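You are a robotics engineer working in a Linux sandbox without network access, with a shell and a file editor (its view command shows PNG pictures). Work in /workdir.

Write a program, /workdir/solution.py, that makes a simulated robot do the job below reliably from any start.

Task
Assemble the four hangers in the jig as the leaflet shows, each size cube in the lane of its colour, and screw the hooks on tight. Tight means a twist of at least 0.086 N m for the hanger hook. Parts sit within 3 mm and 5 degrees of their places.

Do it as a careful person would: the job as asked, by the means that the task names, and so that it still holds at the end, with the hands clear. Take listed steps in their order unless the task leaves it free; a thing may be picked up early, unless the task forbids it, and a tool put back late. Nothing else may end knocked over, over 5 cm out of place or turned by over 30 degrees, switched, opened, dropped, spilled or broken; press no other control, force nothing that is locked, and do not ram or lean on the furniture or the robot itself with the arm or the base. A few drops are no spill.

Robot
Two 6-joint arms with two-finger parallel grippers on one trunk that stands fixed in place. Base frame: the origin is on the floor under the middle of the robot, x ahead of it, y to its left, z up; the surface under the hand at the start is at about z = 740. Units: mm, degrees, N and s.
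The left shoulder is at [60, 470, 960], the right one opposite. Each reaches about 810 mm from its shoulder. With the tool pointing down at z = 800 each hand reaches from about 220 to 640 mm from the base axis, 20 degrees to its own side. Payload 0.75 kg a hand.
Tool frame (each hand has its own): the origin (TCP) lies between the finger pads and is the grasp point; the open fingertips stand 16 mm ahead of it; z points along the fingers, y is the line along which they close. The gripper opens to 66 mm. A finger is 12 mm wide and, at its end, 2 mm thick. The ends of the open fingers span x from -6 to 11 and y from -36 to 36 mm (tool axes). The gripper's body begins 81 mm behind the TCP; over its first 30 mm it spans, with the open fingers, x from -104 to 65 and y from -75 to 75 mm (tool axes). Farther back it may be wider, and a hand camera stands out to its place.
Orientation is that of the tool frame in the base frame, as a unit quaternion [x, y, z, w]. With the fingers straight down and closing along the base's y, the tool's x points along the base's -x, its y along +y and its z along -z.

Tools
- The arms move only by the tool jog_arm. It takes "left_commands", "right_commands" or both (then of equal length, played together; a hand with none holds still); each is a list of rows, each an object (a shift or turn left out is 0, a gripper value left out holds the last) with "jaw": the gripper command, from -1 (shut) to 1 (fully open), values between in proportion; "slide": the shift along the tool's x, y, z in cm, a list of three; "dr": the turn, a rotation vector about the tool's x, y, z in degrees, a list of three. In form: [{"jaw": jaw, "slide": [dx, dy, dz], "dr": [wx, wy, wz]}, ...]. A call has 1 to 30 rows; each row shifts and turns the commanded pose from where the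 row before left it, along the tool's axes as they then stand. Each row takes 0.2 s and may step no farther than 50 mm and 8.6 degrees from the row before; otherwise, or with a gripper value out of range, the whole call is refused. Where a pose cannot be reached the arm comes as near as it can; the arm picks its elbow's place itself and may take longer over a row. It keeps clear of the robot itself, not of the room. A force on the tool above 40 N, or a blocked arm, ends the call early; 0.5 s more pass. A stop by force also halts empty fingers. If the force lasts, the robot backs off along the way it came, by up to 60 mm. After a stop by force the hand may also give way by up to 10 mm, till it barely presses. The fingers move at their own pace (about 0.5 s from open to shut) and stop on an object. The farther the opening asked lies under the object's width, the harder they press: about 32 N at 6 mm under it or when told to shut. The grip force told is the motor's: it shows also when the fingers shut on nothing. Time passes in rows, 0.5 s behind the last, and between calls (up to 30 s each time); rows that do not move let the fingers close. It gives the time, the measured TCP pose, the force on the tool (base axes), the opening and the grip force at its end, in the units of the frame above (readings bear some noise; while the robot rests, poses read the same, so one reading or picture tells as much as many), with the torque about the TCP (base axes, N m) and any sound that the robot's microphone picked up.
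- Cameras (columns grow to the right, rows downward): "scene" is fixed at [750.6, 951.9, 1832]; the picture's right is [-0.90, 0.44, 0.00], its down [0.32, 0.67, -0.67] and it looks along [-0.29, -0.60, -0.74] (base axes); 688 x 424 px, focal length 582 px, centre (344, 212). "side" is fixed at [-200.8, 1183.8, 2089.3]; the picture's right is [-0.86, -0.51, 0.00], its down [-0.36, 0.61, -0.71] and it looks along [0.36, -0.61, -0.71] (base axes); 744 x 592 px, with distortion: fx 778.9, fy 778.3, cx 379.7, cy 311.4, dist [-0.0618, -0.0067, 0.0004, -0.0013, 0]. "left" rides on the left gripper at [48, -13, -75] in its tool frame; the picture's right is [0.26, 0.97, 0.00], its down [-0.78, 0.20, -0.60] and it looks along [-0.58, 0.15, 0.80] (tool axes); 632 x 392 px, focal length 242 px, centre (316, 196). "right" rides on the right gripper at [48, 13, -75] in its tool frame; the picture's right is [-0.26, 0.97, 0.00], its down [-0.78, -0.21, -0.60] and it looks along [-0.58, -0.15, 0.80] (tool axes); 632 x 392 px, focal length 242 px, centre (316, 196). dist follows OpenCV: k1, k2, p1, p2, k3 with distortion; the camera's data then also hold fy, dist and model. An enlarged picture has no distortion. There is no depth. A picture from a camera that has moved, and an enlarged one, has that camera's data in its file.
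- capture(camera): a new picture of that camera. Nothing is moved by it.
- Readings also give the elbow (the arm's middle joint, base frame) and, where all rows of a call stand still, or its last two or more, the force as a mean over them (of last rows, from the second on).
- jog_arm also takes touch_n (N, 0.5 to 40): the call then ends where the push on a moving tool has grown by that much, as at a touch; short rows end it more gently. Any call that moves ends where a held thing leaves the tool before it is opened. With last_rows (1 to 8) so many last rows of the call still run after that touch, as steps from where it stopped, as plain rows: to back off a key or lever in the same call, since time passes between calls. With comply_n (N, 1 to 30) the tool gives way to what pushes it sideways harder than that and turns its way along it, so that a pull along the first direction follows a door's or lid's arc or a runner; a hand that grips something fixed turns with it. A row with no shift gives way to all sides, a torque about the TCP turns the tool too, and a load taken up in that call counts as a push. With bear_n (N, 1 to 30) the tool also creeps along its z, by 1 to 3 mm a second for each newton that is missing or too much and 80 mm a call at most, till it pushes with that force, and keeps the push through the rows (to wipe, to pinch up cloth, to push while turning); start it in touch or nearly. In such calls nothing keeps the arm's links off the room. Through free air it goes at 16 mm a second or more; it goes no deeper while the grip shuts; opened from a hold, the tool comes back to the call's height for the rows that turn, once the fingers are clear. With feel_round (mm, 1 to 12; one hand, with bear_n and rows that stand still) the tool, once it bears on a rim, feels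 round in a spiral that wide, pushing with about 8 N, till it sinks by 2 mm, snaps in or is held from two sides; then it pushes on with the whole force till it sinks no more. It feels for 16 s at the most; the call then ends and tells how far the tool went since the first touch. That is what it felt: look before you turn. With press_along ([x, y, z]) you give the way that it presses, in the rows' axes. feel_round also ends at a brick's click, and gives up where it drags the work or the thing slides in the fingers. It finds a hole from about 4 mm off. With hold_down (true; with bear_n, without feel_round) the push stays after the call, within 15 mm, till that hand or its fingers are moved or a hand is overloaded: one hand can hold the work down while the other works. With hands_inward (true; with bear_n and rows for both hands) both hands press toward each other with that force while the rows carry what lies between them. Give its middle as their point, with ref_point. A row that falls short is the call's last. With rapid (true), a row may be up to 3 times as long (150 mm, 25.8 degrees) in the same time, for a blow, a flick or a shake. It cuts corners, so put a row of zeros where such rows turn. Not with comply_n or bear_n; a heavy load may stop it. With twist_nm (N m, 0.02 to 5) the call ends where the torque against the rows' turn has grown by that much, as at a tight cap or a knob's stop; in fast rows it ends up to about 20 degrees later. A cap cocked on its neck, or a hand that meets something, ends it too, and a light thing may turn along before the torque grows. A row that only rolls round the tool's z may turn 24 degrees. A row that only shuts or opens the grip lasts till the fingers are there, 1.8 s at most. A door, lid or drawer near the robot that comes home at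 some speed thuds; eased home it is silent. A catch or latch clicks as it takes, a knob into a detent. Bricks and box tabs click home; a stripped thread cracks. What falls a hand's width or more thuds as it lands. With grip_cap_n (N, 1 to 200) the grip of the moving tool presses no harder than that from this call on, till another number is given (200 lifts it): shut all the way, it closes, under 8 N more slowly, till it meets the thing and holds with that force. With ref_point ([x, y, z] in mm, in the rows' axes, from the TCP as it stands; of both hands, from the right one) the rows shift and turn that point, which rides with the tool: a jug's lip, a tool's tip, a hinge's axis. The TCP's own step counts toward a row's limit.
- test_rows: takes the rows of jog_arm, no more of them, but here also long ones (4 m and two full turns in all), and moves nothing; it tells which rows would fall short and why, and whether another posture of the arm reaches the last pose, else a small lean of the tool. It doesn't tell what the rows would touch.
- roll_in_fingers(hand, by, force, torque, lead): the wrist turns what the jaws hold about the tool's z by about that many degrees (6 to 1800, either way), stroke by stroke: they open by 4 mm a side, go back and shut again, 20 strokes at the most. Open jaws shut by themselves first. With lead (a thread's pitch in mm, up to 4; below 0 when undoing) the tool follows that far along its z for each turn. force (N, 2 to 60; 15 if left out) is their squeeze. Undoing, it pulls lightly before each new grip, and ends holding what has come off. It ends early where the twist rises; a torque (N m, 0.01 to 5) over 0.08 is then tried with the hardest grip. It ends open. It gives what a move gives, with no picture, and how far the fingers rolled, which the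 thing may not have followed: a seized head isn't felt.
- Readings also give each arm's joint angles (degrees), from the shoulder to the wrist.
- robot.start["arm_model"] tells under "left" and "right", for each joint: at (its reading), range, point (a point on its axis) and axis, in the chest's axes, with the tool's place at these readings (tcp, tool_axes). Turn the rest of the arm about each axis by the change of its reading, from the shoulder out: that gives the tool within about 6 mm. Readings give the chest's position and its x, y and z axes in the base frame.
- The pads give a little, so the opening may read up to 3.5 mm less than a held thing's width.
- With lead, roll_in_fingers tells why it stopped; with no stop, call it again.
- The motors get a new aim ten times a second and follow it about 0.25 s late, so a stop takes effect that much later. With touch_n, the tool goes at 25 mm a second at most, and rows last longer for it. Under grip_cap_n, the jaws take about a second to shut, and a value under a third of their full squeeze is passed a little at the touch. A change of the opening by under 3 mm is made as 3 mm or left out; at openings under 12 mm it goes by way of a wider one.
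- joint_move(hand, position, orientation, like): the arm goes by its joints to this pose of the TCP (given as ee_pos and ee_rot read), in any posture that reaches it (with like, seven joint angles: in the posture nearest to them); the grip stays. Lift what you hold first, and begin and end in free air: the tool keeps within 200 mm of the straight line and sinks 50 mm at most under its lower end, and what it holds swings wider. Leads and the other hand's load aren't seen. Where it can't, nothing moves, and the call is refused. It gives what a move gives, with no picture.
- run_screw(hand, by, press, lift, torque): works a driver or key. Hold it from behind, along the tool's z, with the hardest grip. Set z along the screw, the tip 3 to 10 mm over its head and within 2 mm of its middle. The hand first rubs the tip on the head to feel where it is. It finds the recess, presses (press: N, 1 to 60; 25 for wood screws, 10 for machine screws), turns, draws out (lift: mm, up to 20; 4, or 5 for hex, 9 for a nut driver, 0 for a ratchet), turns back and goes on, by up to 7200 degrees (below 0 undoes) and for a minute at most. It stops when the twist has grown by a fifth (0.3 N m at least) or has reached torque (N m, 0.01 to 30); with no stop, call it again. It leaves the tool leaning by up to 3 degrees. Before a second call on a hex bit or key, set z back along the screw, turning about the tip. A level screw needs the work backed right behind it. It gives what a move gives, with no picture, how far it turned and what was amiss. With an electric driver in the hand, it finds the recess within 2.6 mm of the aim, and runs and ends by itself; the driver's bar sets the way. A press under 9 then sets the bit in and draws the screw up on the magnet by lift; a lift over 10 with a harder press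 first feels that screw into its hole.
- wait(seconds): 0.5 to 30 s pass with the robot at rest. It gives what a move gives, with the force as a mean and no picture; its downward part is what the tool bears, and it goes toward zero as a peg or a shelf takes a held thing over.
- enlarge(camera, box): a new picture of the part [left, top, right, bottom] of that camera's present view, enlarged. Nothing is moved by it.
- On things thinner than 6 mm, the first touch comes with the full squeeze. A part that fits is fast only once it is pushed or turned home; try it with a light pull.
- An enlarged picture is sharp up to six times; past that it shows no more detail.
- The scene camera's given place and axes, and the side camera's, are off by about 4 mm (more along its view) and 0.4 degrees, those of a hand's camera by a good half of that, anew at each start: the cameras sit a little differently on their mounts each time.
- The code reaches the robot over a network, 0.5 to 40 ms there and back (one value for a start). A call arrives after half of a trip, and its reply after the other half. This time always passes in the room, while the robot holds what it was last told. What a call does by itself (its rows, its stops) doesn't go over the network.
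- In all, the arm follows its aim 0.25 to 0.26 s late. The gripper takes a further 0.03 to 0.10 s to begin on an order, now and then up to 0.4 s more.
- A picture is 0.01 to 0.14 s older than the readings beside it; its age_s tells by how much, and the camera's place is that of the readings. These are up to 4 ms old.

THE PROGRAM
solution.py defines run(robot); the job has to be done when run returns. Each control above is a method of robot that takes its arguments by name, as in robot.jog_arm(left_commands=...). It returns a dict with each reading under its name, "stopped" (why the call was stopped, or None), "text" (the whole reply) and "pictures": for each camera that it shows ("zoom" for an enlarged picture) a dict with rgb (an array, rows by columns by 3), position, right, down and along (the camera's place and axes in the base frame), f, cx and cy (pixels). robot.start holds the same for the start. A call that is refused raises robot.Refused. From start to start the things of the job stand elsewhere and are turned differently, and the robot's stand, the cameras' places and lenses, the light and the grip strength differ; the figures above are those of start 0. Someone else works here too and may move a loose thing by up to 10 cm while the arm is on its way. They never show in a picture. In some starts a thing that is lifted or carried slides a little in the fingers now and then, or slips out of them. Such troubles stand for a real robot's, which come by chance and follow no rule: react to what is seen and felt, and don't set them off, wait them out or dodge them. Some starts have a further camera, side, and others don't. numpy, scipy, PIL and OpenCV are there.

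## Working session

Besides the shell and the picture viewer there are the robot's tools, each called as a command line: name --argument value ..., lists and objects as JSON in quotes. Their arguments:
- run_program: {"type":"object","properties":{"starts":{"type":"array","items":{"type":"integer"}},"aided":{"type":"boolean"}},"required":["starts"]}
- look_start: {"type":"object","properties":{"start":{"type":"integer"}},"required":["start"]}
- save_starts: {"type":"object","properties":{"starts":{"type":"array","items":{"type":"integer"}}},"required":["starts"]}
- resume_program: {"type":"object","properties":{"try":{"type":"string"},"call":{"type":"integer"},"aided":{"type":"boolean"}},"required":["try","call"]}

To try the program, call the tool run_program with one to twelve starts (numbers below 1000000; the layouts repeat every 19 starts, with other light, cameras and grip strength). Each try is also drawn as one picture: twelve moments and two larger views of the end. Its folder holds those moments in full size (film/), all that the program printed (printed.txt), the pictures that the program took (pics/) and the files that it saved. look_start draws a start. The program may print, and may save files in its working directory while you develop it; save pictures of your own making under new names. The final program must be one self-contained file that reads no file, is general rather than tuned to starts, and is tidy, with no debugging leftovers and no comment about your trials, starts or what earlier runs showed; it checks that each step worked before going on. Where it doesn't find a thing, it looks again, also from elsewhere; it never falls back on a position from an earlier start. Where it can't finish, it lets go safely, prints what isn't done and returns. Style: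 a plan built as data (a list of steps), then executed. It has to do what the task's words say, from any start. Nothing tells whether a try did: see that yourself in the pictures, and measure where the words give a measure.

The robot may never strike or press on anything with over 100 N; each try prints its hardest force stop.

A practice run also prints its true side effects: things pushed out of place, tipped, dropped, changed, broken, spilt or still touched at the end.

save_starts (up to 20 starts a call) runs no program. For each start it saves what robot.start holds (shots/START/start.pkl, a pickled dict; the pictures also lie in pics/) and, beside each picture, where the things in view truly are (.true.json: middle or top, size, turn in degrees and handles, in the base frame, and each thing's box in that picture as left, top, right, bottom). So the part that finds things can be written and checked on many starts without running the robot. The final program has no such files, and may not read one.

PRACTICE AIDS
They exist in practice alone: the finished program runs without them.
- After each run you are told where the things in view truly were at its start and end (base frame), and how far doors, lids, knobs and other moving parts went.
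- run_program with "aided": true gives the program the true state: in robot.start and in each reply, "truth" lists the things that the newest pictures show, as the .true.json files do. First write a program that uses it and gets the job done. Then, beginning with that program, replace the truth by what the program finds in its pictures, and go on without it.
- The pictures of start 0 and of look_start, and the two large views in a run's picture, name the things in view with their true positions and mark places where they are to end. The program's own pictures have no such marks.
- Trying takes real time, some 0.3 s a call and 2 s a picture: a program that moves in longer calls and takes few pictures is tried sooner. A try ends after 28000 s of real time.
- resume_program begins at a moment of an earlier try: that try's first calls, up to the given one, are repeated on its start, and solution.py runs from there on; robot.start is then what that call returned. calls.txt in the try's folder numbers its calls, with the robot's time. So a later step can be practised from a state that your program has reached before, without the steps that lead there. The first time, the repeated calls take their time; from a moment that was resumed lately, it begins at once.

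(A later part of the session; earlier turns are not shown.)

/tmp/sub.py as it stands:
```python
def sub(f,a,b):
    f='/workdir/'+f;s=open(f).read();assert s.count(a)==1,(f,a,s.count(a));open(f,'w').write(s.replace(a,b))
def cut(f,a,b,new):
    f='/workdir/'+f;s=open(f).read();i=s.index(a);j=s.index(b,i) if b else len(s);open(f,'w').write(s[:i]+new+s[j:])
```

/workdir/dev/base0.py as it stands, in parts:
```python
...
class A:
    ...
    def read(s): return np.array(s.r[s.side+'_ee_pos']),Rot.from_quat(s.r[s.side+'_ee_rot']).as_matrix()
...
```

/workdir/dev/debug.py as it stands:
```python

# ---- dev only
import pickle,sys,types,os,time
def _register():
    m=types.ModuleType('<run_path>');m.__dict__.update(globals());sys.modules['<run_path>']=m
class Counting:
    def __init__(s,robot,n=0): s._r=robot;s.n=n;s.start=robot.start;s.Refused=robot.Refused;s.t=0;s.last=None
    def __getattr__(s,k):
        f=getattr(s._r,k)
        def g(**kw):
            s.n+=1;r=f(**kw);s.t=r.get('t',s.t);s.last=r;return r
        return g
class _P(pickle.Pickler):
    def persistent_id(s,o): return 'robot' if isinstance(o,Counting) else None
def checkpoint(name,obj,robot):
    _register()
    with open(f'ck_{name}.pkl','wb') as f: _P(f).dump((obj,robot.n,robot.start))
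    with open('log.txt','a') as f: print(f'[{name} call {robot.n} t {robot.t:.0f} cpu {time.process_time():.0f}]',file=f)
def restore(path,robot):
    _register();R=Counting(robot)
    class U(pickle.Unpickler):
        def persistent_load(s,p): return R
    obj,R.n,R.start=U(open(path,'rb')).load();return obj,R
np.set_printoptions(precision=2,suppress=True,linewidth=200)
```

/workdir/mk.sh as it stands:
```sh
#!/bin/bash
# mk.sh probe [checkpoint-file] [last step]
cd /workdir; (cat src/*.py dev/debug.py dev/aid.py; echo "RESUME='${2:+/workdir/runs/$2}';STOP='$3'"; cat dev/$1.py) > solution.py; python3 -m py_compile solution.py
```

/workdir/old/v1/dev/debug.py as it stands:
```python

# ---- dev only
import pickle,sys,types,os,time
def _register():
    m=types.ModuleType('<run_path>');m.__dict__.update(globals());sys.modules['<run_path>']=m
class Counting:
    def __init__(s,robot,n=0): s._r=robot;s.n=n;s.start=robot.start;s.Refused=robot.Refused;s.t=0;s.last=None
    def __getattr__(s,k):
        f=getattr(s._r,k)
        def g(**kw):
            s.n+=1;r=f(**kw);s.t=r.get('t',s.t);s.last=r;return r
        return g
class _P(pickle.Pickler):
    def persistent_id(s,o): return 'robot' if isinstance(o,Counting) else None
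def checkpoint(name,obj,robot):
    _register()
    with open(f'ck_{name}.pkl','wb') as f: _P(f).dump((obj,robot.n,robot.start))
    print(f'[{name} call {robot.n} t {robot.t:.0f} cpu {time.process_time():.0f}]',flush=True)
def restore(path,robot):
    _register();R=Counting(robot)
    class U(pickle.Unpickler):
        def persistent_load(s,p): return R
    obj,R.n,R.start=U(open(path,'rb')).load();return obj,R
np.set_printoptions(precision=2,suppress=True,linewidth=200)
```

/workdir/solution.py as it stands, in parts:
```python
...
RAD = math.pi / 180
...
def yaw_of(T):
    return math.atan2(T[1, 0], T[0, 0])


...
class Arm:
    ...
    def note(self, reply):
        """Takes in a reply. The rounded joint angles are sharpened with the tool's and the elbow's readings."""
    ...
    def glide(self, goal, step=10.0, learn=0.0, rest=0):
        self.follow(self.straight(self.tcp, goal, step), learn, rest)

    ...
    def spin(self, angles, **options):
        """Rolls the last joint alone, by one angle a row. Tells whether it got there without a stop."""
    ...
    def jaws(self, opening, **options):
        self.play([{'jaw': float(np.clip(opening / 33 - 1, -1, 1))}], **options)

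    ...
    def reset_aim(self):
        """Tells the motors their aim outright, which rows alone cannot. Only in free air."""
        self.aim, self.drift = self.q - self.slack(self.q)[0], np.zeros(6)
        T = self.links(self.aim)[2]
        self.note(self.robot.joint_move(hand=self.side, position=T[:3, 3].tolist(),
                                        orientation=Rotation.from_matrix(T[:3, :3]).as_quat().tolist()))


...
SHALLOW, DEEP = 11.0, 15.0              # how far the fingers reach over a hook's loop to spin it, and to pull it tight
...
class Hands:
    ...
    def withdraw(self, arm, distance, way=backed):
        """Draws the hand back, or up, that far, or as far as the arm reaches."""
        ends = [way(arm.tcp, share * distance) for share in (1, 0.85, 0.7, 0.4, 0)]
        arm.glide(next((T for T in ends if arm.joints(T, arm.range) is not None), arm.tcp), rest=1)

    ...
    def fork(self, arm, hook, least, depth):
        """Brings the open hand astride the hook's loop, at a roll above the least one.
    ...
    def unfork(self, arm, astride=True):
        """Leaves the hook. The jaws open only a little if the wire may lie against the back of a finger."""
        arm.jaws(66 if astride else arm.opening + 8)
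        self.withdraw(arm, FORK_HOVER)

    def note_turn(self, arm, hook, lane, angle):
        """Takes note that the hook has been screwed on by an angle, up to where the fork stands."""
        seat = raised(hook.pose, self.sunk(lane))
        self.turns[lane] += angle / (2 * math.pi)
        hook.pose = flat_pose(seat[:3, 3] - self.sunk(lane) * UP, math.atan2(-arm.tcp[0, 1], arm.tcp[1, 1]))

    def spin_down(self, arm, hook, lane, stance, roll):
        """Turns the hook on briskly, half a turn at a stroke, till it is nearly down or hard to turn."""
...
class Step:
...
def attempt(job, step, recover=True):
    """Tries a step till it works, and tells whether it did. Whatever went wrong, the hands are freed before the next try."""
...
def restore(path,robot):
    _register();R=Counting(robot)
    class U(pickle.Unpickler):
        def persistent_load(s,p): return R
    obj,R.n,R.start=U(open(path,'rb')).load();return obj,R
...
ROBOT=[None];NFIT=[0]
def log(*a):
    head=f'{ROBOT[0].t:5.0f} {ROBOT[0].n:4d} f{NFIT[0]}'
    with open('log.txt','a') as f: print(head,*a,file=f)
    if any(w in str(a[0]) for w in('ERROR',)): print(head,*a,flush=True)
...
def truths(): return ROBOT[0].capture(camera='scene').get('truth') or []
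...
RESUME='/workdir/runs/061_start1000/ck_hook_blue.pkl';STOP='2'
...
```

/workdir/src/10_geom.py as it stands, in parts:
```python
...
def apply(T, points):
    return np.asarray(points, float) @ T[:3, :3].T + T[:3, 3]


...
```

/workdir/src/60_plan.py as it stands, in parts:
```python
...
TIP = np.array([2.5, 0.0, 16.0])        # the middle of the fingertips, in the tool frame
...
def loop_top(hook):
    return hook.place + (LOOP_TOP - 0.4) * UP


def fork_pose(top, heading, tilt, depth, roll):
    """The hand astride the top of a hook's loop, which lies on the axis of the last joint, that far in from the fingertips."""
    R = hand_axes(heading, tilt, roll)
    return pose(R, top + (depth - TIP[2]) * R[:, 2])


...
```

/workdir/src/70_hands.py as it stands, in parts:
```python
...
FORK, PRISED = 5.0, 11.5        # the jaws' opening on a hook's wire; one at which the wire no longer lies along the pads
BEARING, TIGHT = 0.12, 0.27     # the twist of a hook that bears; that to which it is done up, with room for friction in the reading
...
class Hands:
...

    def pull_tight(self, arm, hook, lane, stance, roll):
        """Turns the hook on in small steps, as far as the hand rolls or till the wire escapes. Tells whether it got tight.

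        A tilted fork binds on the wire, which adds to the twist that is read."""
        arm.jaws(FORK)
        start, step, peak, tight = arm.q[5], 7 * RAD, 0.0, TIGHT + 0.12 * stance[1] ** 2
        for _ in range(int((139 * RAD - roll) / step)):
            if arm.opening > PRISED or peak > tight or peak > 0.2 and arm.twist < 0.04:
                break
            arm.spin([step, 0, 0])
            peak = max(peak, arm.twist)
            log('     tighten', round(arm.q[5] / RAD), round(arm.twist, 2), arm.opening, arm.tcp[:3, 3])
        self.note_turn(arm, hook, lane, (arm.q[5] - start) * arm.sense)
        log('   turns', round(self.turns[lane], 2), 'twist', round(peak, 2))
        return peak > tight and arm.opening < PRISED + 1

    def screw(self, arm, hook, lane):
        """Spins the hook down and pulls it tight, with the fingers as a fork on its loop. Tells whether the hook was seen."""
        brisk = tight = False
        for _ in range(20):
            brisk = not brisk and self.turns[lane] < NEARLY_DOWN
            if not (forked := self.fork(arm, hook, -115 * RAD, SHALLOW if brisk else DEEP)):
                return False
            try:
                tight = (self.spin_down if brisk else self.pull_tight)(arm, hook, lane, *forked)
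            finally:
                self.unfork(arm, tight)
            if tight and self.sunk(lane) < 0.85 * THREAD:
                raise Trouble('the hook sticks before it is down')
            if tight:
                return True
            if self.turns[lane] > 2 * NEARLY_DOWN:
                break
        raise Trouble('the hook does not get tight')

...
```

resume_program --try "060_start1000" --call 736 --aided true

```text
start 1000: the program ran to its end; ended at 1274 s after 225 calls; force stops 0; side effects: none; picture: runs/070_start1000/film.png
truly, at the start (base frame, mm): hanger jig middle [415.0, 30.0, 771.0], turned -90.0 degrees; hanger bar middle [385.0, 333.0, 799.0], turned -90.0 degrees; hanger yoke middle [385.0, -273.0, 781.0], turned -90.0 degrees; red size cube middle [608.0, 376.0, 748.0], turned -35.0 degrees; hanger bar middle [440.0, 333.0, 799.0], turned -90.0 degrees; hanger yoke middle [440.0, -273.0, 781.0], turned -90.0 degrees; yellow size cube middle [234.0, 322.0, 748.0], turned 94.0 degrees; hanger bar middle [495.0, 333.0, 799.0], turned -90.0 degrees; hanger yoke middle [495.0, -273.0, 781.0], turned -90.0 degrees; green size cube middle [642.0, 305.0, 748.0], turned 90.0 degrees; hanger bar middle [550.0, 333.0, 799.0], turned -90.0 degrees; hanger yoke middle [550.0, -273.0, 781.0], turned -90.0 degrees; blue size cube middle [328.0, 378.0, 760.0], turned -112.0 degrees; hanger hook middle [305.0, -175.0, 789.0], turned 0.0 degrees; hanger hook middle [305.0, -243.0, 789.0], turned 0.0 degrees; hanger hook middle [305.0, -311.0, 789.0], turned 0.0 degrees
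truly, at the end (base frame, mm): hanger jig middle [415.0, 32.0, 771.0], turned -90.0 degrees; hanger bar middle [310.0, 31.0, 813.0], turned -90.0 degrees; hanger yoke middle [380.0, 32.0, 807.0], turned -90.0 degrees; red size cube middle [311.0, 31.0, 844.0], turned -90.0 degrees; hanger bar middle [380.0, 32.0, 813.0], turned -90.0 degrees; hanger yoke middle [310.0, 31.0, 807.0], turned 90.0 degrees; yellow size cube middle [381.0, 31.0, 844.0], turned -179.0 degrees; hanger bar middle [450.0, 33.0, 813.0], turned -90.0 degrees; hanger yoke middle [521.0, 32.0, 807.0], turned -90.0 degrees; green size cube middle [450.0, 33.0, 844.0], turned 90.0 degrees; hanger bar middle [521.0, 32.0, 813.0], turned -90.0 degrees; hanger yoke middle [451.0, 33.0, 807.0], turned -90.0 degrees; blue size cube middle [520.0, 32.0, 844.0], turned -91.0 degrees; hanger hook middle [521.0, 32.0, 889.0], turned -177.0 degrees; hanger hook middle [305.0, -243.0, 789.0], turned 0.0 degrees; hanger hook middle [305.0, -311.0, 789.0], turned 0.0 degrees
```

```bash
cd /workdir; cut -c15-360 runs/070_start1000/log.txt | tail -150; cat runs/070_start1000/printed.txt
```

```text
   fork 0.33 47 35 -90 13
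    hook seen [ 1.51  3.38 -0.69] -170 0.76 500
 HAMMER
  c 40:0.06/5.6 44:0.14/6.6 50:0.35/4.6 (47.0, 1)
       hit 49:0.04/5.0
  c 54:0.08/5.9 59:0.13/6.3 64:0.20/7.3 68:0.32/7.9 (51.0, 1)
       hit 48:-0.01/4.0
  c 52:0.07/4.3 57:0.06/5.3 62:0.14/5.9 66:0.17/6.6 71:0.29/7.6 (54.0, 1)
       hit 51:0.04/4.0
  c 55:0.02/4.3 60:0.05/5.0 65:0.11/5.9 69:0.36/6.3 (55.0, 0)
       hit 49:0.00/4.3
  c 54:0.01/4.0 59:0.06/4.6 63:0.09/5.3 68:0.13/6.3 72:0.37/6.3 (57.0, 1)
       hit 53:-0.06/5.9
  c 57:0.04/5.9 62:0.04/5.9 67:-0.03/5.9 71:0.31/4.6 (58.0, 0)
       hit 70:0.43/4.6
  c (60.0, 1)
       hit 70:0.43/4.6
  c (61.0, 0)
       hit 70:0.45/4.3
  c (62.0, 0)
       hit 70:0.36/4.0
  back 53:-0.27/3.6=63 51:-0.25/4.0=62 48:-0.34/4.0=62 45:-0.34/4.3=61 43:-0.46/4.6=61 39:-0.46/5.0=59
  loose (30.0, 1)
 QUICK
  c 17:0.08/2.6 22:-0.01/2.6 27:0.08/2.6 31:0.19/3.0 36:0.21/3.0 (37.0, 1)
  c 36:0.22/2.6 41:0.25/2.6 45:0.34/2.6 (45.0, 2)
  c 47:0.00/5.9 52:-0.01/5.0 57:-0.01/5.0 62:0.03/5.3 66:0.09/5.9 71:0.27/5.9 (53.0, 0)
  c 68:0.11/6.3 73:0.14/6.3 77:0.15/6.9 82:0.20/7.6 86:0.31/8.2 (55.0, 0)
  c 73:0.03/5.0 78:0.22/4.6 81:0.28/5.0 (56.0, 1)
  c 82:0.24/4.6 133:0.01/5.0 139:0.01/5.0 143:0.02/5.0 149:-0.00/5.0 153:-0.02/5.0 (57.0, 4)
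  c 153:0.04/5.0 (57.0, 4)
  c 153:0.00/5.0 (57.0, 4)
  back 133:-0.04/5.0=57 129:0.00/5.0=57 127:-0.02/5.0=57 124:-0.02/5.0=57 120:-0.02/5.0=57 118:-0.02/5.0=57 115:-0.02/5.0=57 112:0.02/5.0=57 109:0.03/5.0=57 106:0.01/5.0=57 102:0.03/5.0=57 100:-0.00/5.0=57 96:0.02/5.0=57 94:0.00/5.0=57
  loose (57.0, 1)
 PULSE
  c 134:0.03/5.0 139:-0.01/5.0 144:0.04/5.0 149:0.02/5.0 154:0.03/5.0 (57.0, 4)
  c 154:-0.02/0.0 155:0.01/9.9 154:0.05/5.6 (57.0, 0)
  c 155:0.01/0.0 154:0.02/9.9 155:-0.03/5.3 (57.0, 0)
  c 154:-0.00/0.0 155:-0.02/9.9 154:0.02/5.3 (57.0, 0)
  c 154:-0.00/0.0 155:-0.01/9.9 155:0.00/5.0 (57.0, 0)
  c 154:-0.02/0.0 155:-0.01/9.9 154:0.02/5.0 (57.0, 0)
  c 155:-0.02/0.0 155:-0.00/9.9 154:-0.02/5.3 (57.0, 0)
  back 134:0.01/5.3=57 131:-0.02/5.3=57 128:-0.05/5.3=57 125:-0.04/5.3=57 121:-0.02/5.3=57 119:-0.06/5.0=57 116:-0.05/5.3=57 113:-0.06/5.0=57 110:-0.06/5.0=57 107:0.01/5.0=57 104:-0.05/5.0=57 101:-0.08/5.0=57 98:-0.09/5.0=57 95:-0.05/5.0=57
  loose (57.0, 3)
```

```bash
cd /workdir; cat > dev/scr6.py <<'E'
STATE={}
def trouble_hook(job,e,count):
    import traceback
    if not isinstance(e,(Trouble,Hopeless)): log('ERROR',traceback.format_exc())
def run(robot):
    start=robot.start
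    (job,done),robot=restore(RESUME,robot);ROBOT[0]=robot
    C=job.cell;arm=C.right;arm.note(start);C.left.note(start)
    arm.reset_aim();arm.wish=arm.q.copy()
    job.hands.withdraw(arm,35)
    H=job.hands
    def yaw():
        t=[t for t in truths() if t['centre'][0]<340 and t['centre'][1]>0 and 'hook' in t['name']]
        return f"={-90-t[0]['yaw']%-360:.0f},t{t[0]['tilt']}" if t else ''
    st=lambda:f'{round(arm.q[5]/RAD)}:{arm.twist:.2f}/{arm.opening}'
    attempt(job,Step('x',partial(job.fit,'hook','red')),recover=False);hook=C.hangers['red']['hook']
    f=H.fork(arm,hook,-115*RAD,SHALLOW);log('believed',yaw_of(hook.pose)/RAD,yaw());H.spin_down(arm,hook,'red',*f)
    H.roll(arm,(6.06-H.turns['red'])*2*math.pi);H.note_turn(arm,hook,'red',(6.06-H.turns['red'])*2*math.pi);H.unfork(arm,False)
    stance,roll=H.fork(arm,hook,-90*RAD,DEEP);log('believed',yaw_of(hook.pose)/RAD,yaw())
    arm.jaws(0);log('shut',st(),yaw(),arm.force);arm.glide(arm.tcp);log('eased',st(),yaw(),arm.force)
    for limit in (.2,.36):
        for k in range(30):
            arm.spin([4*RAD,0]);log(' on',st(),yaw() if k%2 else '',arm.force)
            if arm.twist>limit and k>8 or arm.opening>8: break
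        log(' end',yaw())
        for k in range(10):
            arm.spin([-4*RAD,0]);log(' back',st(),yaw() if k%2 else '',arm.force)
    H.unfork(arm)
E
./mk.sh scr6 061_start1000/ck_hook_blue.pkl 2; grep -l "roll_in_fingers" runs/*/solution.py old/* 2>/dev/null | head
```

```text
(no output)
```

resume_program --try "060_start1000" --call 736 --aided true

```text
start 1000: the program crashed; ended at 1262 s after 116 calls; force stops 0; side effects: none; picture: runs/071_start1000/film.png
truly, at the start (base frame, mm): hanger jig middle [415.0, 30.0, 771.0], turned -90.0 degrees; hanger bar middle [385.0, 333.0, 799.0], turned -90.0 degrees; hanger yoke middle [385.0, -273.0, 781.0], turned -90.0 degrees; red size cube middle [608.0, 376.0, 748.0], turned -35.0 degrees; hanger bar middle [440.0, 333.0, 799.0], turned -90.0 degrees; hanger yoke middle [440.0, -273.0, 781.0], turned -90.0 degrees; yellow size cube middle [234.0, 322.0, 748.0], turned 94.0 degrees; hanger bar middle [495.0, 333.0, 799.0], turned -90.0 degrees; hanger yoke middle [495.0, -273.0, 781.0], turned -90.0 degrees; green size cube middle [642.0, 305.0, 748.0], turned 90.0 degrees; hanger bar middle [550.0, 333.0, 799.0], turned -90.0 degrees; hanger yoke middle [550.0, -273.0, 781.0], turned -90.0 degrees; blue size cube middle [328.0, 378.0, 760.0], turned -112.0 degrees; hanger hook middle [305.0, -175.0, 789.0], turned 0.0 degrees; hanger hook middle [305.0, -243.0, 789.0], turned 0.0 degrees; hanger hook middle [305.0, -311.0, 789.0], turned 0.0 degrees
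truly, at the end (base frame, mm): hanger jig middle [416.0, 32.0, 771.0], turned -90.0 degrees; hanger bar middle [311.0, 31.0, 813.0], turned -90.0 degrees; hanger yoke middle [381.0, 32.0, 807.0], turned -90.0 degrees; red size cube middle [311.0, 31.0, 844.0], turned -90.0 degrees; hanger bar middle [381.0, 32.0, 813.0], turned -90.0 degrees; hanger yoke middle [311.0, 31.0, 807.0], turned 90.0 degrees; yellow size cube middle [381.0, 31.0, 844.0], turned -179.0 degrees; hanger bar middle [451.0, 33.0, 813.0], turned -90.0 degrees; hanger yoke middle [521.0, 33.0, 807.0], turned -90.0 degrees; green size cube middle [450.0, 33.0, 844.0], turned 90.0 degrees; hanger bar middle [520.0, 33.0, 813.0], turned -90.0 degrees; hanger yoke middle [451.0, 33.0, 807.0], turned -90.0 degrees; blue size cube middle [521.0, 33.0, 844.0], turned -91.0 degrees; hanger hook middle [521.0, 33.0, 889.0], turned -32.0 degrees; hanger hook middle [311.0, 31.0, 889.0], turned -98.0 degrees; hanger hook middle [305.0, -311.0, 789.0], turned 0.0 degrees
trouble at "x": the hook lies another way round
trouble at "x": the hook lies another way round
Traceback (most recent call last):
  File "solution.py", line 2850, in run
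    H.roll(arm,(6.06-H.turns['red'])*2*math.pi);H.note_turn(arm,hook,'red',(6.06-H.turns['red'])*2*math.pi);H.unfork(arm,False)
                                                                                                            ~~~~~~~~^^^^^^^^^^^
  File "solution.py", line 2444, in unfork
    self.withdraw(arm, FORK_HOVER)
    ~~~~~~~~~~~~~^^^^^^^^^^^^^^^^^
  File "solution.py", line 2108, in withdraw
    arm.glide(next((T for T in ends if arm.joints(T, arm.range) is not None), arm.tcp), rest=1)
    ~~~~~~~~~^^^^^^^^^^^^^^^^^^^^^^^^^^^^^^^^^^^^^^^^^^^^^^^^^^^^^^^^^^^^^^^^^^^^^^^^^^^^^^^^^^
  File "solution.py", line 500, in glide
    self.follow(self.straight(self.tcp, goal, step), learn, rest)
                ~~~~~~~~~~~~~^^^^^^^^^^^^^^^^^^^^^^
  File "solution.py", line 497, in straight
    return [self.posture(between(start, goal, share)) for share in eased(max(length / step, angle / (5 * RAD)))]
            ~~~~~~~~~~~~^^^^^^^^^^^^^^^^^^^^^^^^^^^^^
  File "solution.py", line 430, in posture
    raise Trouble(f'the {self.side} arm does not reach')
<run_path>.Trouble: the right arm does not reach
```

```bash
cd /workdir; cut -c15-160 runs/071_start1000/log.txt | grep -v "^ *at" | tail -95; cat runs/071_start1000/printed.txt
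```

```text
hook red: right from [ 305.35 -241.51  752.01] to [310.53  30.74 852.2 ] place tilt 5 5 cost 1.51 
   measure hook [-1.16 -0.57 -0.33] [-0.02  0.1  -2.04] 0.7 436 FLIP
TROUBLE the hook lies another way round
hook red: right from [ 304.19 -242.07  752.  ] to [310.53  30.74 852.2 ] place tilt 5 5 cost 1.51 
   measure hook [ 0.2   0.05 -0.7 ] [ 0.01  0.08 -0.06] 0.69 477 FLIP
TROUBLE the hook lies another way round
hook red: right from [ 304.39 -242.02  752.01] to [310.53  30.74 852.2 ] place tilt 5 5 cost 1.51 
   measure hook [ 0.02  0.68 -0.37] [ 0.01 -0.03 -0.57] 0.66 371 
   measure hook [ 0.21  0.34 -0.05] [0.15 0.23 0.83] 0.72 450 
    hold hook [ 0.14  0.38 -0.25] [ 0.05 -0.1   0.07] 0.66 0.66 463 11.9 
    hold hook [ 0.27  0.38 -0.24] [ 0.02 -0.12  0.04] 0.73 0.73 462 11.9 
    pair 159 0.1 [32.06 33.05]
    cube under [ 1.28  1.07 -0.57] [ 0.07 -0.06  0.24] 0.76 328
    stud [-0.14  0.62 -0.9 ] [ 0.18  0.24 -0.  ] 0.84 88 2
    hold hook [ 0.33  0.37 -0.14] [ 0.04 -0.14  0.05] 0.72 0.72 461 11.9 
    peck [ 0. -4.] [ 0.07 -4.32] [ 3.38 -4.18  1.4 ] [ 0.1 -0.2  9.3]
    peck [-0.  4.] [-0.58  4.03] [1.09 5.28 0.74] [-0.6  0.2  9.2]
    peck [0. 0.] [0.39 0.17] [ 0.01  0.79 -0.75] [-0.6  0.2  4.6]
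    down -3 [-0.03 -0.2  -0.15] [-1.3 -3.6  5.7]
    stays hook [1.03 1.2  1.45] [ 0.08 -0.07  0.54] 0.71 361
    fork 0.02 63 5 -27 11.0
    hook seen [1.11 1.83 0.52] 1 0.75 386
 believed -89.35003083868835 =0,t0
    stroke True 5.82 90 0.02 5.0 [ 0.6  1.  -1.4]
trouble at "x": the hook lies another way round
trouble at "x": the hook lies another way round
Traceback (most recent call last):
  File "solution.py", line 2850, in run
    H.roll(arm,(6.06-H.turns['red'])*2*math.pi);H.note_turn(arm,hook,'red',(6.06-H.turns['red'])*2*math.pi);H.unfork(arm,False)
                                                                                                            ~~~~~~~~^^^^^^^^^^^
  File "solution.py", line 2444, in unfork
    self.withdraw(arm, FORK_HOVER)
    ~~~~~~~~~~~~~^^^^^^^^^^^^^^^^^
  File "solution.py", line 2108, in withdraw
    arm.glide(next((T for T in ends if arm.joints(T, arm.range) is not None), arm.tcp), rest=1)
    ~~~~~~~~~^^^^^^^^^^^^^^^^^^^^^^^^^^^^^^^^^^^^^^^^^^^^^^^^^^^^^^^^^^^^^^^^^^^^^^^^^^^^^^^^^^
  File "solution.py", line 500, in glide
    self.follow(self.straight(self.tcp, goal, step), learn, rest)
                ~~~~~~~~~~~~~^^^^^^^^^^^^^^^^^^^^^^
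  File "solution.py", line 497, in straight
    return [self.posture(between(start, goal, share)) for share in eased(max(length / step, angle / (5 * RAD)))]
            ~~~~~~~~~~~~^^^^^^^^^^^^^^^^^^^^^^^^^^^^^
  File "solution.py", line 430, in posture
    raise Trouble(f'the {self.side} arm does not reach')
<run_path>.Trouble: the right arm does not reach
```

```bash
cd /workdir; python3 - <<'E'
s=open('dev/scr6.py').read()
a=s.index("    H.roll(arm,(6.06");b=s.index("    H.unfork(arm)\n")
s=s[:a]+'''    H.unfork(arm,False)
    stance,roll=H.fork(arm,hook,-115*RAD,DEEP);log('believed',yaw_of(hook.pose)/RAD,yaw())
    arm.jaws(FORK);H.roll(arm,(6.04-H.turns['red'])*2*math.pi);arm.jaws(20);log('at',st(),yaw(),apply(arm.tcp,TIP)-apply(fork_pose(loop_top(hook),*stance,roll+(6.04-H.turns['red'])*2*math.pi),TIP))
    arm.jaws(0);log('shut',st(),yaw(),arm.force);arm.glide(arm.tcp);log('eased',st(),yaw(),arm.force)
    for limit in (.2,.36):
        for k in range(28):
            arm.spin([4*RAD,0]);log(' on',st(),yaw() if k%2 else '',arm.force)
            if arm.twist>limit and k>8 or arm.opening>8: break
        log(' end',yaw())
        for k in range(10):
            arm.spin([-4*RAD,0]);log(' back',st(),yaw() if k%2 else '',arm.force)
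    H.unfork(arm)
'''
open('dev/scr6.py','w').write(s)
E
./mk.sh scr6 061_start1000/ck_hook_blue.pkl 2
```

```text
(no output)
```

resume_program --try "060_start1000" --call 736 --aided true

```text
start 1000: the program ran to its end; ended at 1318 s after 186 calls; force stops 0; side effects: none; picture: runs/072_start1000/film.png
truly, at the start (base frame, mm): hanger jig middle [415.0, 30.0, 771.0], turned -90.0 degrees; hanger bar middle [385.0, 333.0, 799.0], turned -90.0 degrees; hanger yoke middle [385.0, -273.0, 781.0], turned -90.0 degrees; red size cube middle [608.0, 376.0, 748.0], turned -35.0 degrees; hanger bar middle [440.0, 333.0, 799.0], turned -90.0 degrees; hanger yoke middle [440.0, -273.0, 781.0], turned -90.0 degrees; yellow size cube middle [234.0, 322.0, 748.0], turned 94.0 degrees; hanger bar middle [495.0, 333.0, 799.0], turned -90.0 degrees; hanger yoke middle [495.0, -273.0, 781.0], turned -90.0 degrees; green size cube middle [642.0, 305.0, 748.0], turned 90.0 degrees; hanger bar middle [550.0, 333.0, 799.0], turned -90.0 degrees; hanger yoke middle [550.0, -273.0, 781.0], turned -90.0 degrees; blue size cube middle [328.0, 378.0, 760.0], turned -112.0 degrees; hanger hook middle [305.0, -175.0, 789.0], turned 0.0 degrees; hanger hook middle [305.0, -243.0, 789.0], turned 0.0 degrees; hanger hook middle [305.0, -311.0, 789.0], turned 0.0 degrees
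truly, at the end (base frame, mm): hanger jig middle [416.0, 32.0, 771.0], turned -90.0 degrees; hanger bar middle [311.0, 32.0, 813.0], turned -89.0 degrees; hanger yoke middle [381.0, 32.0, 807.0], turned -90.0 degrees; red size cube middle [311.0, 32.0, 844.0], turned -89.0 degrees; hanger bar middle [381.0, 32.0, 813.0], turned -90.0 degrees; hanger yoke middle [311.0, 31.0, 807.0], turned 90.0 degrees; yellow size cube middle [381.0, 31.0, 844.0], turned -179.0 degrees; hanger bar middle [451.0, 33.0, 813.0], turned -90.0 degrees; hanger yoke middle [521.0, 33.0, 807.0], turned -90.0 degrees; green size cube middle [450.0, 33.0, 844.0], turned 90.0 degrees; hanger bar middle [520.0, 33.0, 813.0], turned -90.0 degrees; hanger yoke middle [451.0, 33.0, 807.0], turned -90.0 degrees; blue size cube middle [521.0, 33.0, 844.0], turned -91.0 degrees; hanger hook middle [521.0, 33.0, 889.0], turned -32.0 degrees; hanger hook middle [311.0, 31.0, 889.0], turned -96.0 degrees; hanger hook middle [305.0, -311.0, 789.0], turned 0.0 degrees
```

```bash
cd /workdir; cut -c15-160 runs/072_start1000/log.txt | grep -v "^     at" | tail -n +22; cat runs/072_start1000/printed.txt
```

```text
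      at [-0.39 -0.79 -0.17]
      at [0.2  0.28 0.28]
      at [0.06 0.34 1.07]
      at [0.35 0.57 2.18]
      at [0.59 0.42 2.86]
      at [0.46 0.31 1.36]
      at [-0.3  -0.07  1.16]
    stroke True 5.85 84 0.0 4.6 [0.3 1.5 0.4]
    fork 0.02 63 5 -96 15.0
    hook seen [-0.42  1.31 -0.64] 2 0.78 429
 believed -18.24441808517676 =-72,t0
 at -29:-0.04/20.5 =-12,t0 [ 0.08 -1.23  0.8 ]
 shut -29:0.01/1.0 =-3,t0 [ 0.5  1.  -1.2]
 eased -29:0.02/1.0 =-3,t0 [-1.1 -1.8  0.1]
  on -26:0.10/1.0  [2.4 3.2 3. ]
  on -22:0.09/1.0 =3,t0 [-0.7  2.1 -0.5]
  on -18:0.17/1.0  [-1.2  0.2  0.5]
  on -14:0.18/1.0 =11,t0 [1.6 3.5 2.4]
  on -11:0.21/1.0  [-0.8 -1.3 -0.4]
  on -7:0.16/1.0 =19,t0 [-0.1 -1.5 -1.4]
  on -3:0.21/1.0  [-1.1 -1.2 -0.3]
  on 1:0.21/1.0 =26,t0 [ 0.7 -1.3 -0.4]
  on 5:0.29/1.0  [0.4 0.6 0.1]
  on 9:0.35/1.0 =34,t0 [-0.4 -0.9  0.3]
  end =34,t0
  back 7:-0.06/1.0  [-1.1 -1.3 -0.1]
  back 5:-0.27/1.0 =31,t0 [ 0.7  3.1 -0.3]
  back 1:-0.23/1.0  [0.7 1.8 1.2]
  back -4:-0.19/1.0 =23,t0 [ 0.5  0.5 -0.5]
  back -8:-0.18/1.0  [0.6 1.7 0.3]
  back -12:-0.16/1.0 =14,t0 [ 1.   1.5 -0.2]
  back -16:-0.14/1.0  [0.6 2.8 0. ]
  back -20:-0.12/1.0 =6,t0 [ 1.5  2.2 -0.3]
  back -25:-0.10/1.0  [-1.6 -1.6  0.5]
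  back -28:-0.12/1.0 =-3,t0 [ 2.4  2.8 -0.5]
  on -26:0.07/1.0  [-0.1 -1.2 -0.2]
  on -22:0.14/1.0 =3,t0 [0.3 0.3 0.6]
  on -18:0.11/1.0  [-1.9 -4.5 -1.4]
  on -14:0.15/1.0 =11,t0 [-0.3 -1.8 -0.4]
  on -10:0.16/1.0  [ 0.1 -0.3 -1.1]
  on -7:0.20/1.0 =19,t0 [ 0.1  0.1 -1.5]
  on -3:0.25/1.0  [-1.  -1.2 -1.4]
  on 1:0.28/1.0 =26,t0 [-0.1 -0.5 -1.4]
  on 5:0.27/1.0  [-0.3 -1.8 -1.1]
  on 8:0.34/1.0 =33,t0 [1.2 0.5 1. ]
  on 13:0.29/1.0  [-0.1 -1.4 -1.1]
  on 16:0.37/1.0 =41,t0 [ 1.7  0.3 -0.4]
  end =41,t0
  back 15:0.02/1.0  [-0.8 -0.6 -1.8]
  back 13:-0.34/1.0 =40,t0 [-0.7 -2.7 -2.1]
  back 9:-0.28/1.0  [0.8 3.4 0.3]
  back 4:-0.26/1.0 =31,t0 [-0.7 -2.7 -2.7]
  back 1:-0.25/1.0  [0.4 2.2 0. ]
  back -4:-0.22/1.0 =22,t0 [1.4 2.  0.2]
  back -8:-0.14/1.0  [-1.4 -3.  -3.2]
  back -12:-0.16/1.0 =14,t0 [ 1.1  3.3 -0.5]
  back -16:-0.11/1.0  [-1.2 -2.  -3. ]
  back -20:-0.09/1.0 =6,t0 [ 0.3  2.4 -0.1]
```

```bash
cd /workdir; python3 - <<'E'
exec(open('/tmp/sub.py').read())
f='src/70_hands.py'
sub(f,'''Tells whether it got tight.

        A tilted fork binds on the wire, which adds to the twist that is read."""''','''Tells whether it got tight."""''')
sub(f,"start, step, peak, tight = arm.q[5], 7 * RAD, 0.0, TIGHT + 0.12 * stance[1] ** 2","start, step, peak = arm.q[5], 7 * RAD, 0.0")
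sub(f,"peak > tight or peak","peak > TIGHT or peak")
sub(f,"return peak > tight and","return peak > TIGHT and")
sub(f,"def pull_tight(self, arm, hook, lane, stance, roll):","def pull_tight(self, arm, hook, lane, roll):")
sub(f,'''            try:
                tight = (self.spin_down if brisk else self.pull_tight)(arm, hook, lane, *forked)
''','''            stance, roll = forked
            try:
                if brisk:
                    self.spin_down(arm, hook, lane, stance, roll)
                else:
                    tight = self.pull_tight(arm, hook, lane, roll)
''')
E
sed -n 366,428p src/70_hands.py; grep -n "ATTEMPTS" src/*.py; python3 final.py; python3 -m py_compile solution.py; head -20 solution.py; grep -c "log(" solution.py
```

```text
        self.turns[lane] += angle / (2 * math.pi)
        hook.pose = flat_pose(seat[:3, 3] - self.sunk(lane) * UP, math.atan2(-arm.tcp[0, 1], arm.tcp[1, 1]))

    def spin_down(self, arm, hook, lane, stance, roll):
        """Turns the hook on briskly, half a turn at a stroke, till it is nearly down or hard to turn."""
        for _ in range(16):
            arm.jaws(FORK)
            if arm.opening > PRISED:
                log('   CROSSWISE', arm.opening)
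                return
            start = arm.q[5]
            free = self.roll(arm, min(math.pi / 2 - roll, (NEARLY_DOWN + 0.1 - self.turns[lane]) * 2 * math.pi), twist_nm=BEARING)
            roll += (arm.q[5] - start) * arm.sense
            self.note_turn(arm, hook, lane, (arm.q[5] - start) * arm.sense)
            if not free or arm.twist > BEARING or self.turns[lane] > NEARLY_DOWN:
                log('   stroke', free, round(self.turns[lane], 2), round(arm.q[5] / RAD), round(arm.twist, 2), arm.opening, arm.force)
                return
            arm.jaws(66)
            T = fork_pose(loop_top(hook), *stance, roll)
            if math.dist(apply(arm.tcp, TIP), apply(T, TIP)) > 2.7:
                arm.poise(T)
            log('     at', apply(arm.tcp, TIP) - apply(T, TIP))
            self.roll(arm, -math.pi)
            roll -= math.pi

    def pull_tight(self, arm, hook, lane, roll):
        """Turns the hook on in small steps, as far as the hand rolls or till the wire escapes. Tells whether it got tight."""
        arm.jaws(FORK)
        start, step, peak = arm.q[5], 7 * RAD, 0.0
        for _ in range(int((139 * RAD - roll) / step)):
            if arm.opening > PRISED or peak > TIGHT or peak > 0.2 and arm.twist < 0.04:
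                break
            arm.spin([step, 0, 0])
            peak = max(peak, arm.twist)
            log('     tighten', round(arm.q[5] / RAD), round(arm.twist, 2), arm.opening, arm.tcp[:3, 3])
        self.note_turn(arm, hook, lane, (arm.q[5] - start) * arm.sense)
        log('   turns', round(self.turns[lane], 2), 'twist', round(peak, 2))
        return peak > TIGHT and arm.opening < PRISED + 1

    def screw(self, arm, hook, lane):
        """Spins the hook down and pulls it tight, with the fingers as a fork on its loop. Tells whether the hook was seen."""
        brisk = tight = False
        for _ in range(20):
            brisk = not brisk and self.turns[lane] < NEARLY_DOWN
            if not (forked := self.fork(arm, hook, -115 * RAD, SHALLOW if brisk else DEEP)):
                return False
            stance, roll = forked
            try:
                if brisk:
                    self.spin_down(arm, hook, lane, stance, roll)
                else:
                    tight = self.pull_tight(arm, hook, lane, roll)
            finally:
                self.unfork(arm, tight)
            if tight and self.sunk(lane) < 0.85 * THREAD:
                raise Trouble('the hook sticks before it is down')
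            if tight:
                return True
            if self.turns[lane] > 2 * NEARLY_DOWN:
                break
        raise Trouble('the hook does not get tight')

    def slacken(self, arm, hook, lane):
src/80_job.py:154:ATTEMPTS = 7
src/80_job.py:183:    for count in range(ATTEMPTS):
unused ['run']
unused local evidence {'doubt', 'pieces'}
undefined top a
undefined top y
undefined top colour
undefined top x
undefined top spans
undefined top spacing
undefined top piece
undefined top stem
undefined top side
undefined top h
undefined top t
undefined top z
undefined top A
2716 lines; long: []
"""Assembles four hangers in their jig: bars, yokes, size cubes, and hooks screwed on tight.

The arms are first calibrated on the jig with the cameras on the hands. All things are found and measured by fitting
their known shapes to pictures. The plan, at the end of the file, is a list of steps. Each step checks its result;
a part that has slipped or been moved is looked for, and the step is tried again.

Lengths are in mm and angles in radians, unless said otherwise. Poses are 4 x 4 matrices.
"""
import math
from contextlib import suppress
from dataclasses import dataclass, field
from functools import cached_property, lru_cache, partial
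from itertools import islice, product
from typing import Callable

import cv2
import numpy as np
from scipy.ndimage import uniform_filter
from scipy.optimize import least_squares
from scipy.spatial.transform import Rotation
3
```

```bash
cd /workdir; grep -n "log(" solution.py; cp solution.py old/final_073.py; rm -rf old/v10_src; cp -r src old/v10_src
```

```text
680:    r, g, b = np.moveaxis(np.log(rgb + 14), -1, 0)
811:        scores = np.log(total).sum(1) - 2 * ((xs @ prior) * xs).sum(1)
1047:    pale, disc = np.log(view.blurred(0.6).min(2) + 25), cv2.getStructuringElement(cv2.MORPH_ELLIPSE, (int(width) | 1,) * 2)
```

run_program --starts '[1010,1011,1012,1013]'

```text
start 1010: the program ran to its end; ended at 1904 s after 1335 calls; force stops 0; side effects: none; picture: runs/073_start1010/film.png
truly, at the start (base frame, mm): hanger jig middle [465.0, -20.0, 771.0], turned -90.0 degrees; hanger bar middle [435.0, 283.0, 799.0], turned -90.0 degrees; hanger yoke middle [435.0, -323.0, 781.0], turned -90.0 degrees; red size cube middle [299.0, 451.0, 748.0], turned -131.0 degrees; hanger bar middle [490.0, 283.0, 799.0], turned -90.0 degrees; hanger yoke middle [490.0, -323.0, 781.0], turned -90.0 degrees; yellow size cube middle [356.0, 475.0, 748.0], turned -117.0 degrees; hanger bar middle [545.0, 283.0, 799.0], turned -90.0 degrees; hanger yoke middle [545.0, -323.0, 781.0], turned -90.0 degrees; green size cube middle [287.0, 287.0, 748.0], turned 88.0 degrees; hanger bar middle [600.0, 283.0, 799.0], turned -90.0 degrees; hanger yoke middle [600.0, -323.0, 781.0], turned -90.0 degrees; blue size cube middle [281.0, 396.0, 748.0], turned 84.0 degrees; hanger hook middle [355.0, -225.0, 789.0], turned 0.0 degrees; hanger hook middle [355.0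, -293.0, 789.0], turned 0.0 degrees; hanger hook middle [355.0, -361.0, 789.0], turned 0.0 degrees
truly, at the end (base frame, mm): hanger jig middle [465.0, -20.0, 771.0], turned -90.0 degrees; hanger bar middle [360.0, -19.0, 813.0], turned -90.0 degrees; hanger yoke middle [500.0, -20.0, 807.0], turned -90.0 degrees; red size cube middle [361.0, -19.0, 844.0], turned -88.0 degrees; hanger bar middle [430.0, -20.0, 813.0], turned -90.0 degrees; hanger yoke middle [570.0, -20.0, 807.0], turned -90.0 degrees; yellow size cube middle [431.0, -19.0, 844.0], turned -91.0 degrees; hanger bar middle [500.0, -20.0, 813.0], turned -90.0 degrees; hanger yoke middle [360.0, -20.0, 807.0], turned -90.0 degrees; green size cube middle [501.0, -20.0, 844.0], turned -91.0 degrees; hanger bar middle [570.0, -20.0, 813.0], turned -90.0 degrees; hanger yoke middle [430.0, -20.0, 807.0], turned -90.0 degrees; blue size cube middle [570.0, -20.0, 844.0], turned -3.0 degrees; hanger hook middle [570.0, -20.0, 889.0], turned -18.0 degrees; hanger hook middle [500.0, -20.0, 889.0], turned -136.0 degrees; hanger hook middle [360.0, -20.0, 889.0], turned -128.0 degrees
trouble at "fit the bar in the red lane": the bar does not go into its place
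trouble at "fit the cube in the blue lane": the cube lies another way round
trouble at "fit the cube in the blue lane": the cube lies another way round
done: four hangers assembled, hooks tight

start 1011: the program ran to its end; ended at 1758 s after 1208 calls; force stops 0; side effects: none; picture: runs/073_start1011/film.png
truly, at the start (base frame, mm): hanger jig middle [465.0, -20.0, 771.0], turned -90.0 degrees; hanger bar middle [435.0, 283.0, 799.0], turned -90.0 degrees; hanger yoke middle [435.0, -323.0, 781.0], turned -90.0 degrees; red size cube middle [371.0, 465.0, 748.0], turned 127.0 degrees; hanger bar middle [490.0, 283.0, 799.0], turned -90.0 degrees; hanger yoke middle [490.0, -323.0, 781.0], turned -90.0 degrees; yellow size cube middle [379.0, 268.0, 760.0], turned 72.0 degrees; hanger bar middle [545.0, 283.0, 799.0], turned -90.0 degrees; hanger yoke middle [545.0, -323.0, 781.0], turned -90.0 degrees; green size cube middle [404.0, 174.0, 760.0], turned -29.0 degrees; hanger bar middle [600.0, 283.0, 799.0], turned -90.0 degrees; hanger yoke middle [600.0, -323.0, 781.0], turned -90.0 degrees; blue size cube middle [286.0, 239.0, 748.0], turned 41.0 degrees; hanger hook middle [355.0, -225.0, 789.0], turned 0.0 degrees; hanger hook middle [355.0, -293.0, 789.0], turned 0.0 degrees; hanger hook middle [355.0, -361.0, 789.0], turned 0.0 degrees
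truly, at the end (base frame, mm): hanger jig middle [465.0, -20.0, 771.0], turned -90.0 degrees; hanger bar middle [360.0, -19.0, 813.0], turned -90.0 degrees; hanger yoke middle [570.0, -19.0, 807.0], turned -90.0 degrees; red size cube middle [361.0, -18.0, 844.0], turned -179.0 degrees; hanger bar middle [430.0, -19.0, 813.0], turned -90.0 degrees; hanger yoke middle [430.0, -19.0, 807.0], turned -90.0 degrees; yellow size cube middle [430.0, -18.0, 844.0], turned 0.0 degrees; hanger bar middle [500.0, -19.0, 813.0], turned -90.0 degrees; hanger yoke middle [361.0, -19.0, 807.0], turned -90.0 degrees; green size cube middle [501.0, -18.0, 844.0], turned 1.0 degrees; hanger bar middle [570.0, -19.0, 813.0], turned -90.0 degrees; hanger yoke middle [500.0, -19.0, 807.0], turned -90.0 degrees; blue size cube middle [570.0, -19.0, 844.0], turned -91.0 degrees; hanger hook middle [571.0, -19.0, 889.0], turned 6.0 degrees; hanger hook middle [360.0, -19.0, 889.0], turned -35.0 degrees; hanger hook middle [500.0, -19.0, 889.0], turned -142.0 degrees
trouble at "fit the cube in the yellow lane": the cube was not where it had been
done: four hangers assembled, hooks tight

start 1012: the program ran to its end; ended at 1776 s after 1180 calls; force stops 0; side effects: none; picture: runs/073_start1012/film.png
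truly, at the start (base frame, mm): hanger jig middle [379.0, -47.0, 771.0], turned 5.0 degrees; hanger bar middle [385.0, 233.0, 799.0], turned -90.0 degrees; hanger yoke middle [385.0, -373.0, 781.0], turned -90.0 degrees; red size cube middle [619.0, 189.0, 748.0], turned -161.0 degrees; hanger bar middle [440.0, 233.0, 799.0], turned -90.0 degrees; hanger yoke middle [440.0, -373.0, 781.0], turned -90.0 degrees; yellow size cube middle [256.0, 364.0, 760.0], turned -108.0 degrees; hanger bar middle [495.0, 233.0, 799.0], turned -90.0 degrees; hanger yoke middle [495.0, -373.0, 781.0], turned -90.0 degrees; green size cube middle [349.0, 184.0, 760.0], turned -86.0 degrees; hanger bar middle [550.0, 233.0, 799.0], turned -90.0 degrees; hanger yoke middle [550.0, -373.0, 781.0], turned -90.0 degrees; blue size cube middle [602.0, 282.0, 748.0], turned 113.0 degrees; hanger hook middle [305.0, -275.0, 789.0], turned 0.0 degrees; hanger hook middle [305.0, -343.0, 789.0], turned 0.0 degrees; hanger hook middle [305.0, -411.0, 789.0], turned 0.0 degrees
truly, at the end (base frame, mm): hanger jig middle [379.0, -47.0, 771.0], turned 5.0 degrees; hanger bar middle [370.0, 57.0, 813.0], turned -176.0 degrees; hanger yoke middle [376.0, -12.0, 807.0], turned -176.0 degrees; red size cube middle [387.0, -151.0, 844.0], turned -177.0 degrees; hanger bar middle [387.0, -152.0, 813.0], turned -176.0 degrees; hanger yoke middle [382.0, -82.0, 807.0], turned 4.0 degrees; yellow size cube middle [382.0, -82.0, 844.0], turned 6.0 degrees; hanger bar middle [382.0, -82.0, 813.0], turned -176.0 degrees; hanger yoke middle [387.0, -152.0, 807.0], turned -176.0 degrees; green size cube middle [377.0, -12.0, 844.0], turned 4.0 degrees; hanger bar middle [376.0, -12.0, 813.0], turned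 -176.0 degrees; hanger yoke middle [370.0, 57.0, 807.0], turned -176.0 degrees; blue size cube middle [371.0, 57.0, 844.0], turned 93.0 degrees; hanger hook middle [376.0, -12.0, 889.0], turned -148.0 degrees; hanger hook middle [370.0, 57.0, 889.0], turned -141.0 degrees; hanger hook middle [381.0, -82.0, 889.0], turned -137.0 degrees
trouble at "fit the yoke in the yellow lane": the right arm was stopped: stopped in row 7 (right hand): the held thing left the tool; the commanded pose is now the measured one
trouble at letting go: the yoke slipped out of the fingers
done: four hangers assembled, hooks tight

start 1013: the program ran to its end; ended at 1689 s after 1184 calls; force stops 0; side effects: none; picture: runs/073_start1013/film.png
truly, at the start (base frame, mm): hanger jig middle [515.0, 30.0, 771.0], turned -90.0 degrees; hanger bar middle [485.0, 333.0, 799.0], turned -90.0 degrees; hanger yoke middle [485.0, -273.0, 781.0], turned -90.0 degrees; red size cube middle [699.0, 358.0, 748.0], turned -51.0 degrees; hanger bar middle [540.0, 333.0, 799.0], turned -90.0 degrees; hanger yoke middle [540.0, -273.0, 781.0], turned -90.0 degrees; yellow size cube middle [361.0, 262.0, 760.0], turned 76.0 degrees; hanger bar middle [595.0, 333.0, 799.0], turned -90.0 degrees; hanger yoke middle [595.0, -273.0, 781.0], turned -90.0 degrees; green size cube middle [444.0, 405.0, 760.0], turned -109.0 degrees; hanger bar middle [650.0, 333.0, 799.0], turned -90.0 degrees; hanger yoke middle [650.0, -273.0, 781.0], turned -90.0 degrees; blue size cube middle [330.0, 400.0, 748.0], turned 116.0 degrees; hanger hook middle [405.0, -175.0, 789.0], turned 0.0 degrees; hanger hook middle [405.0, -243.0, 789.0], turned 0.0 degrees; hanger hook middle [405.0, -311.0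, 789.0], turned 0.0 degrees
truly, at the end (base frame, mm): hanger jig middle [492.0, 26.0, 771.0], turned -99.0 degrees; hanger bar middle [388.0, 43.0, 813.0], turned -99.0 degrees; hanger yoke middle [596.0, 10.0, 807.0], turned -99.0 degrees; red size cube middle [389.0, 43.0, 844.0], turned -98.0 degrees; hanger bar middle [457.0, 32.0, 813.0], turned -99.0 degrees; hanger yoke middle [457.0, 32.0, 807.0], turned -99.0 degrees; yellow size cube middle [457.0, 33.0, 844.0], turned 82.0 degrees; hanger bar middle [595.0, 10.0, 813.0], turned -99.0 degrees; hanger yoke middle [526.0, 21.0, 807.0], turned -99.0 degrees; green size cube middle [527.0, 22.0, 844.0], turned 173.0 degrees; hanger bar middle [526.0, 21.0, 813.0], turned -99.0 degrees; hanger yoke middle [388.0, 43.0, 807.0], turned -99.0 degrees; blue size cube middle [596.0, 10.0, 844.0], turned 171.0 degrees; hanger hook middle [596.0, 10.0, 889.0], turned 10.0 degrees; hanger hook middle [527.0, 21.0, 889.0], turned -21.0 degrees; hanger hook middle [457.0, 32.0, 889.0], turned -131.0 degrees
trouble at "fit the hook in the yellow lane": the hook lies another way round
done: four hangers assembled, hooks tight
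```

```bash
cd /workdir; uptime; for d in runs/073_* runs/060_*; do f=$(ls $d/pics | head -1); l=$(ls $d/pics | tail -1); echo $d $(stat -c '%w' $d | cut -c12-19) sol $(stat -c %y $d/solution.py | cut -c12-19) first $(stat -c %y $d/pics/$f | cut -c12-19) last $(stat -c %y $d/pics/$l | cut -c12-19) film $(stat -c %y $d/film.png | cut -c12-19); done; ps aux --sort=-%cpu | head -5 | cut -c1-150
```

```text
 20:52:49 up 22:33,  0 users,  load average: 0.82, 0.43, 0.39
runs/073_start1010 20:05:24 sol 20:05:24 first 00:00:00 last 00:00:00 film 00:00:00
runs/073_start1011 20:05:27 sol 20:05:27 first 00:00:00 last 00:00:00 film 00:00:00
runs/073_start1012 20:05:26 sol 20:05:26 first 00:00:00 last 00:00:00 film 00:00:00
runs/073_start1013 20:05:26 sol 20:05:26 first 00:00:00 last 00:00:00 film 00:00:00
runs/060_start1000 17:05:34 sol 17:05:34 first 00:00:00 last 00:00:00 film 00:00:00
runs/060_start1001 17:05:37 sol 17:05:37 first 00:00:00 last 00:00:00 film 00:00:00
runs/060_start1002 17:06:11 sol 17:06:11 first 00:00:00 last 00:00:00 film 00:00:00
runs/060_start1003 17:05:03 sol 17:05:03 first 00:00:00 last 00:00:00 film 00:00:00
runs/060_start1004 17:05:05 sol 17:05:05 first 00:00:00 last 00:00:00 film 00:00:00
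runs/060_start1005 17:05:35 sol 17:05:35 first 00:00:00 last 00:00:00 film 00:00:00
runs/060_start1006 17:05:04 sol 17:05:04 first 00:00:00 last 00:00:00 film 00:00:00
runs/060_start1007 17:05:36 sol 17:05:36 first 00:00:00 last 00:00:00 film 00:00:00
runs/060_start1008 17:05:02 sol 17:05:02 first 00:00:00 last 00:00:00 film 00:00:00
runs/060_start1009 17:06:08 sol 17:06:08 first 00:00:00 last 00:00:00 film 00:00:00
USER       PID %CPU %MEM    VSZ   RSS TTY      STAT START   TIME COMMAND
agent    19537  4.2  0.0   5832  3092 ?        S    20:52   0:00 bash /dev/fd/3
root     13211  0.7  0.0      0     0 ?        I    11:50   4:19 [kdamond.0]
root         1  0.7  0.3  68368 15412 ?        S<Ll Dec24  10:02 /process_api --firecracker-init --addr 0.0.0.0:2024 --max-ws-buffer-size 32768 --bloc
```

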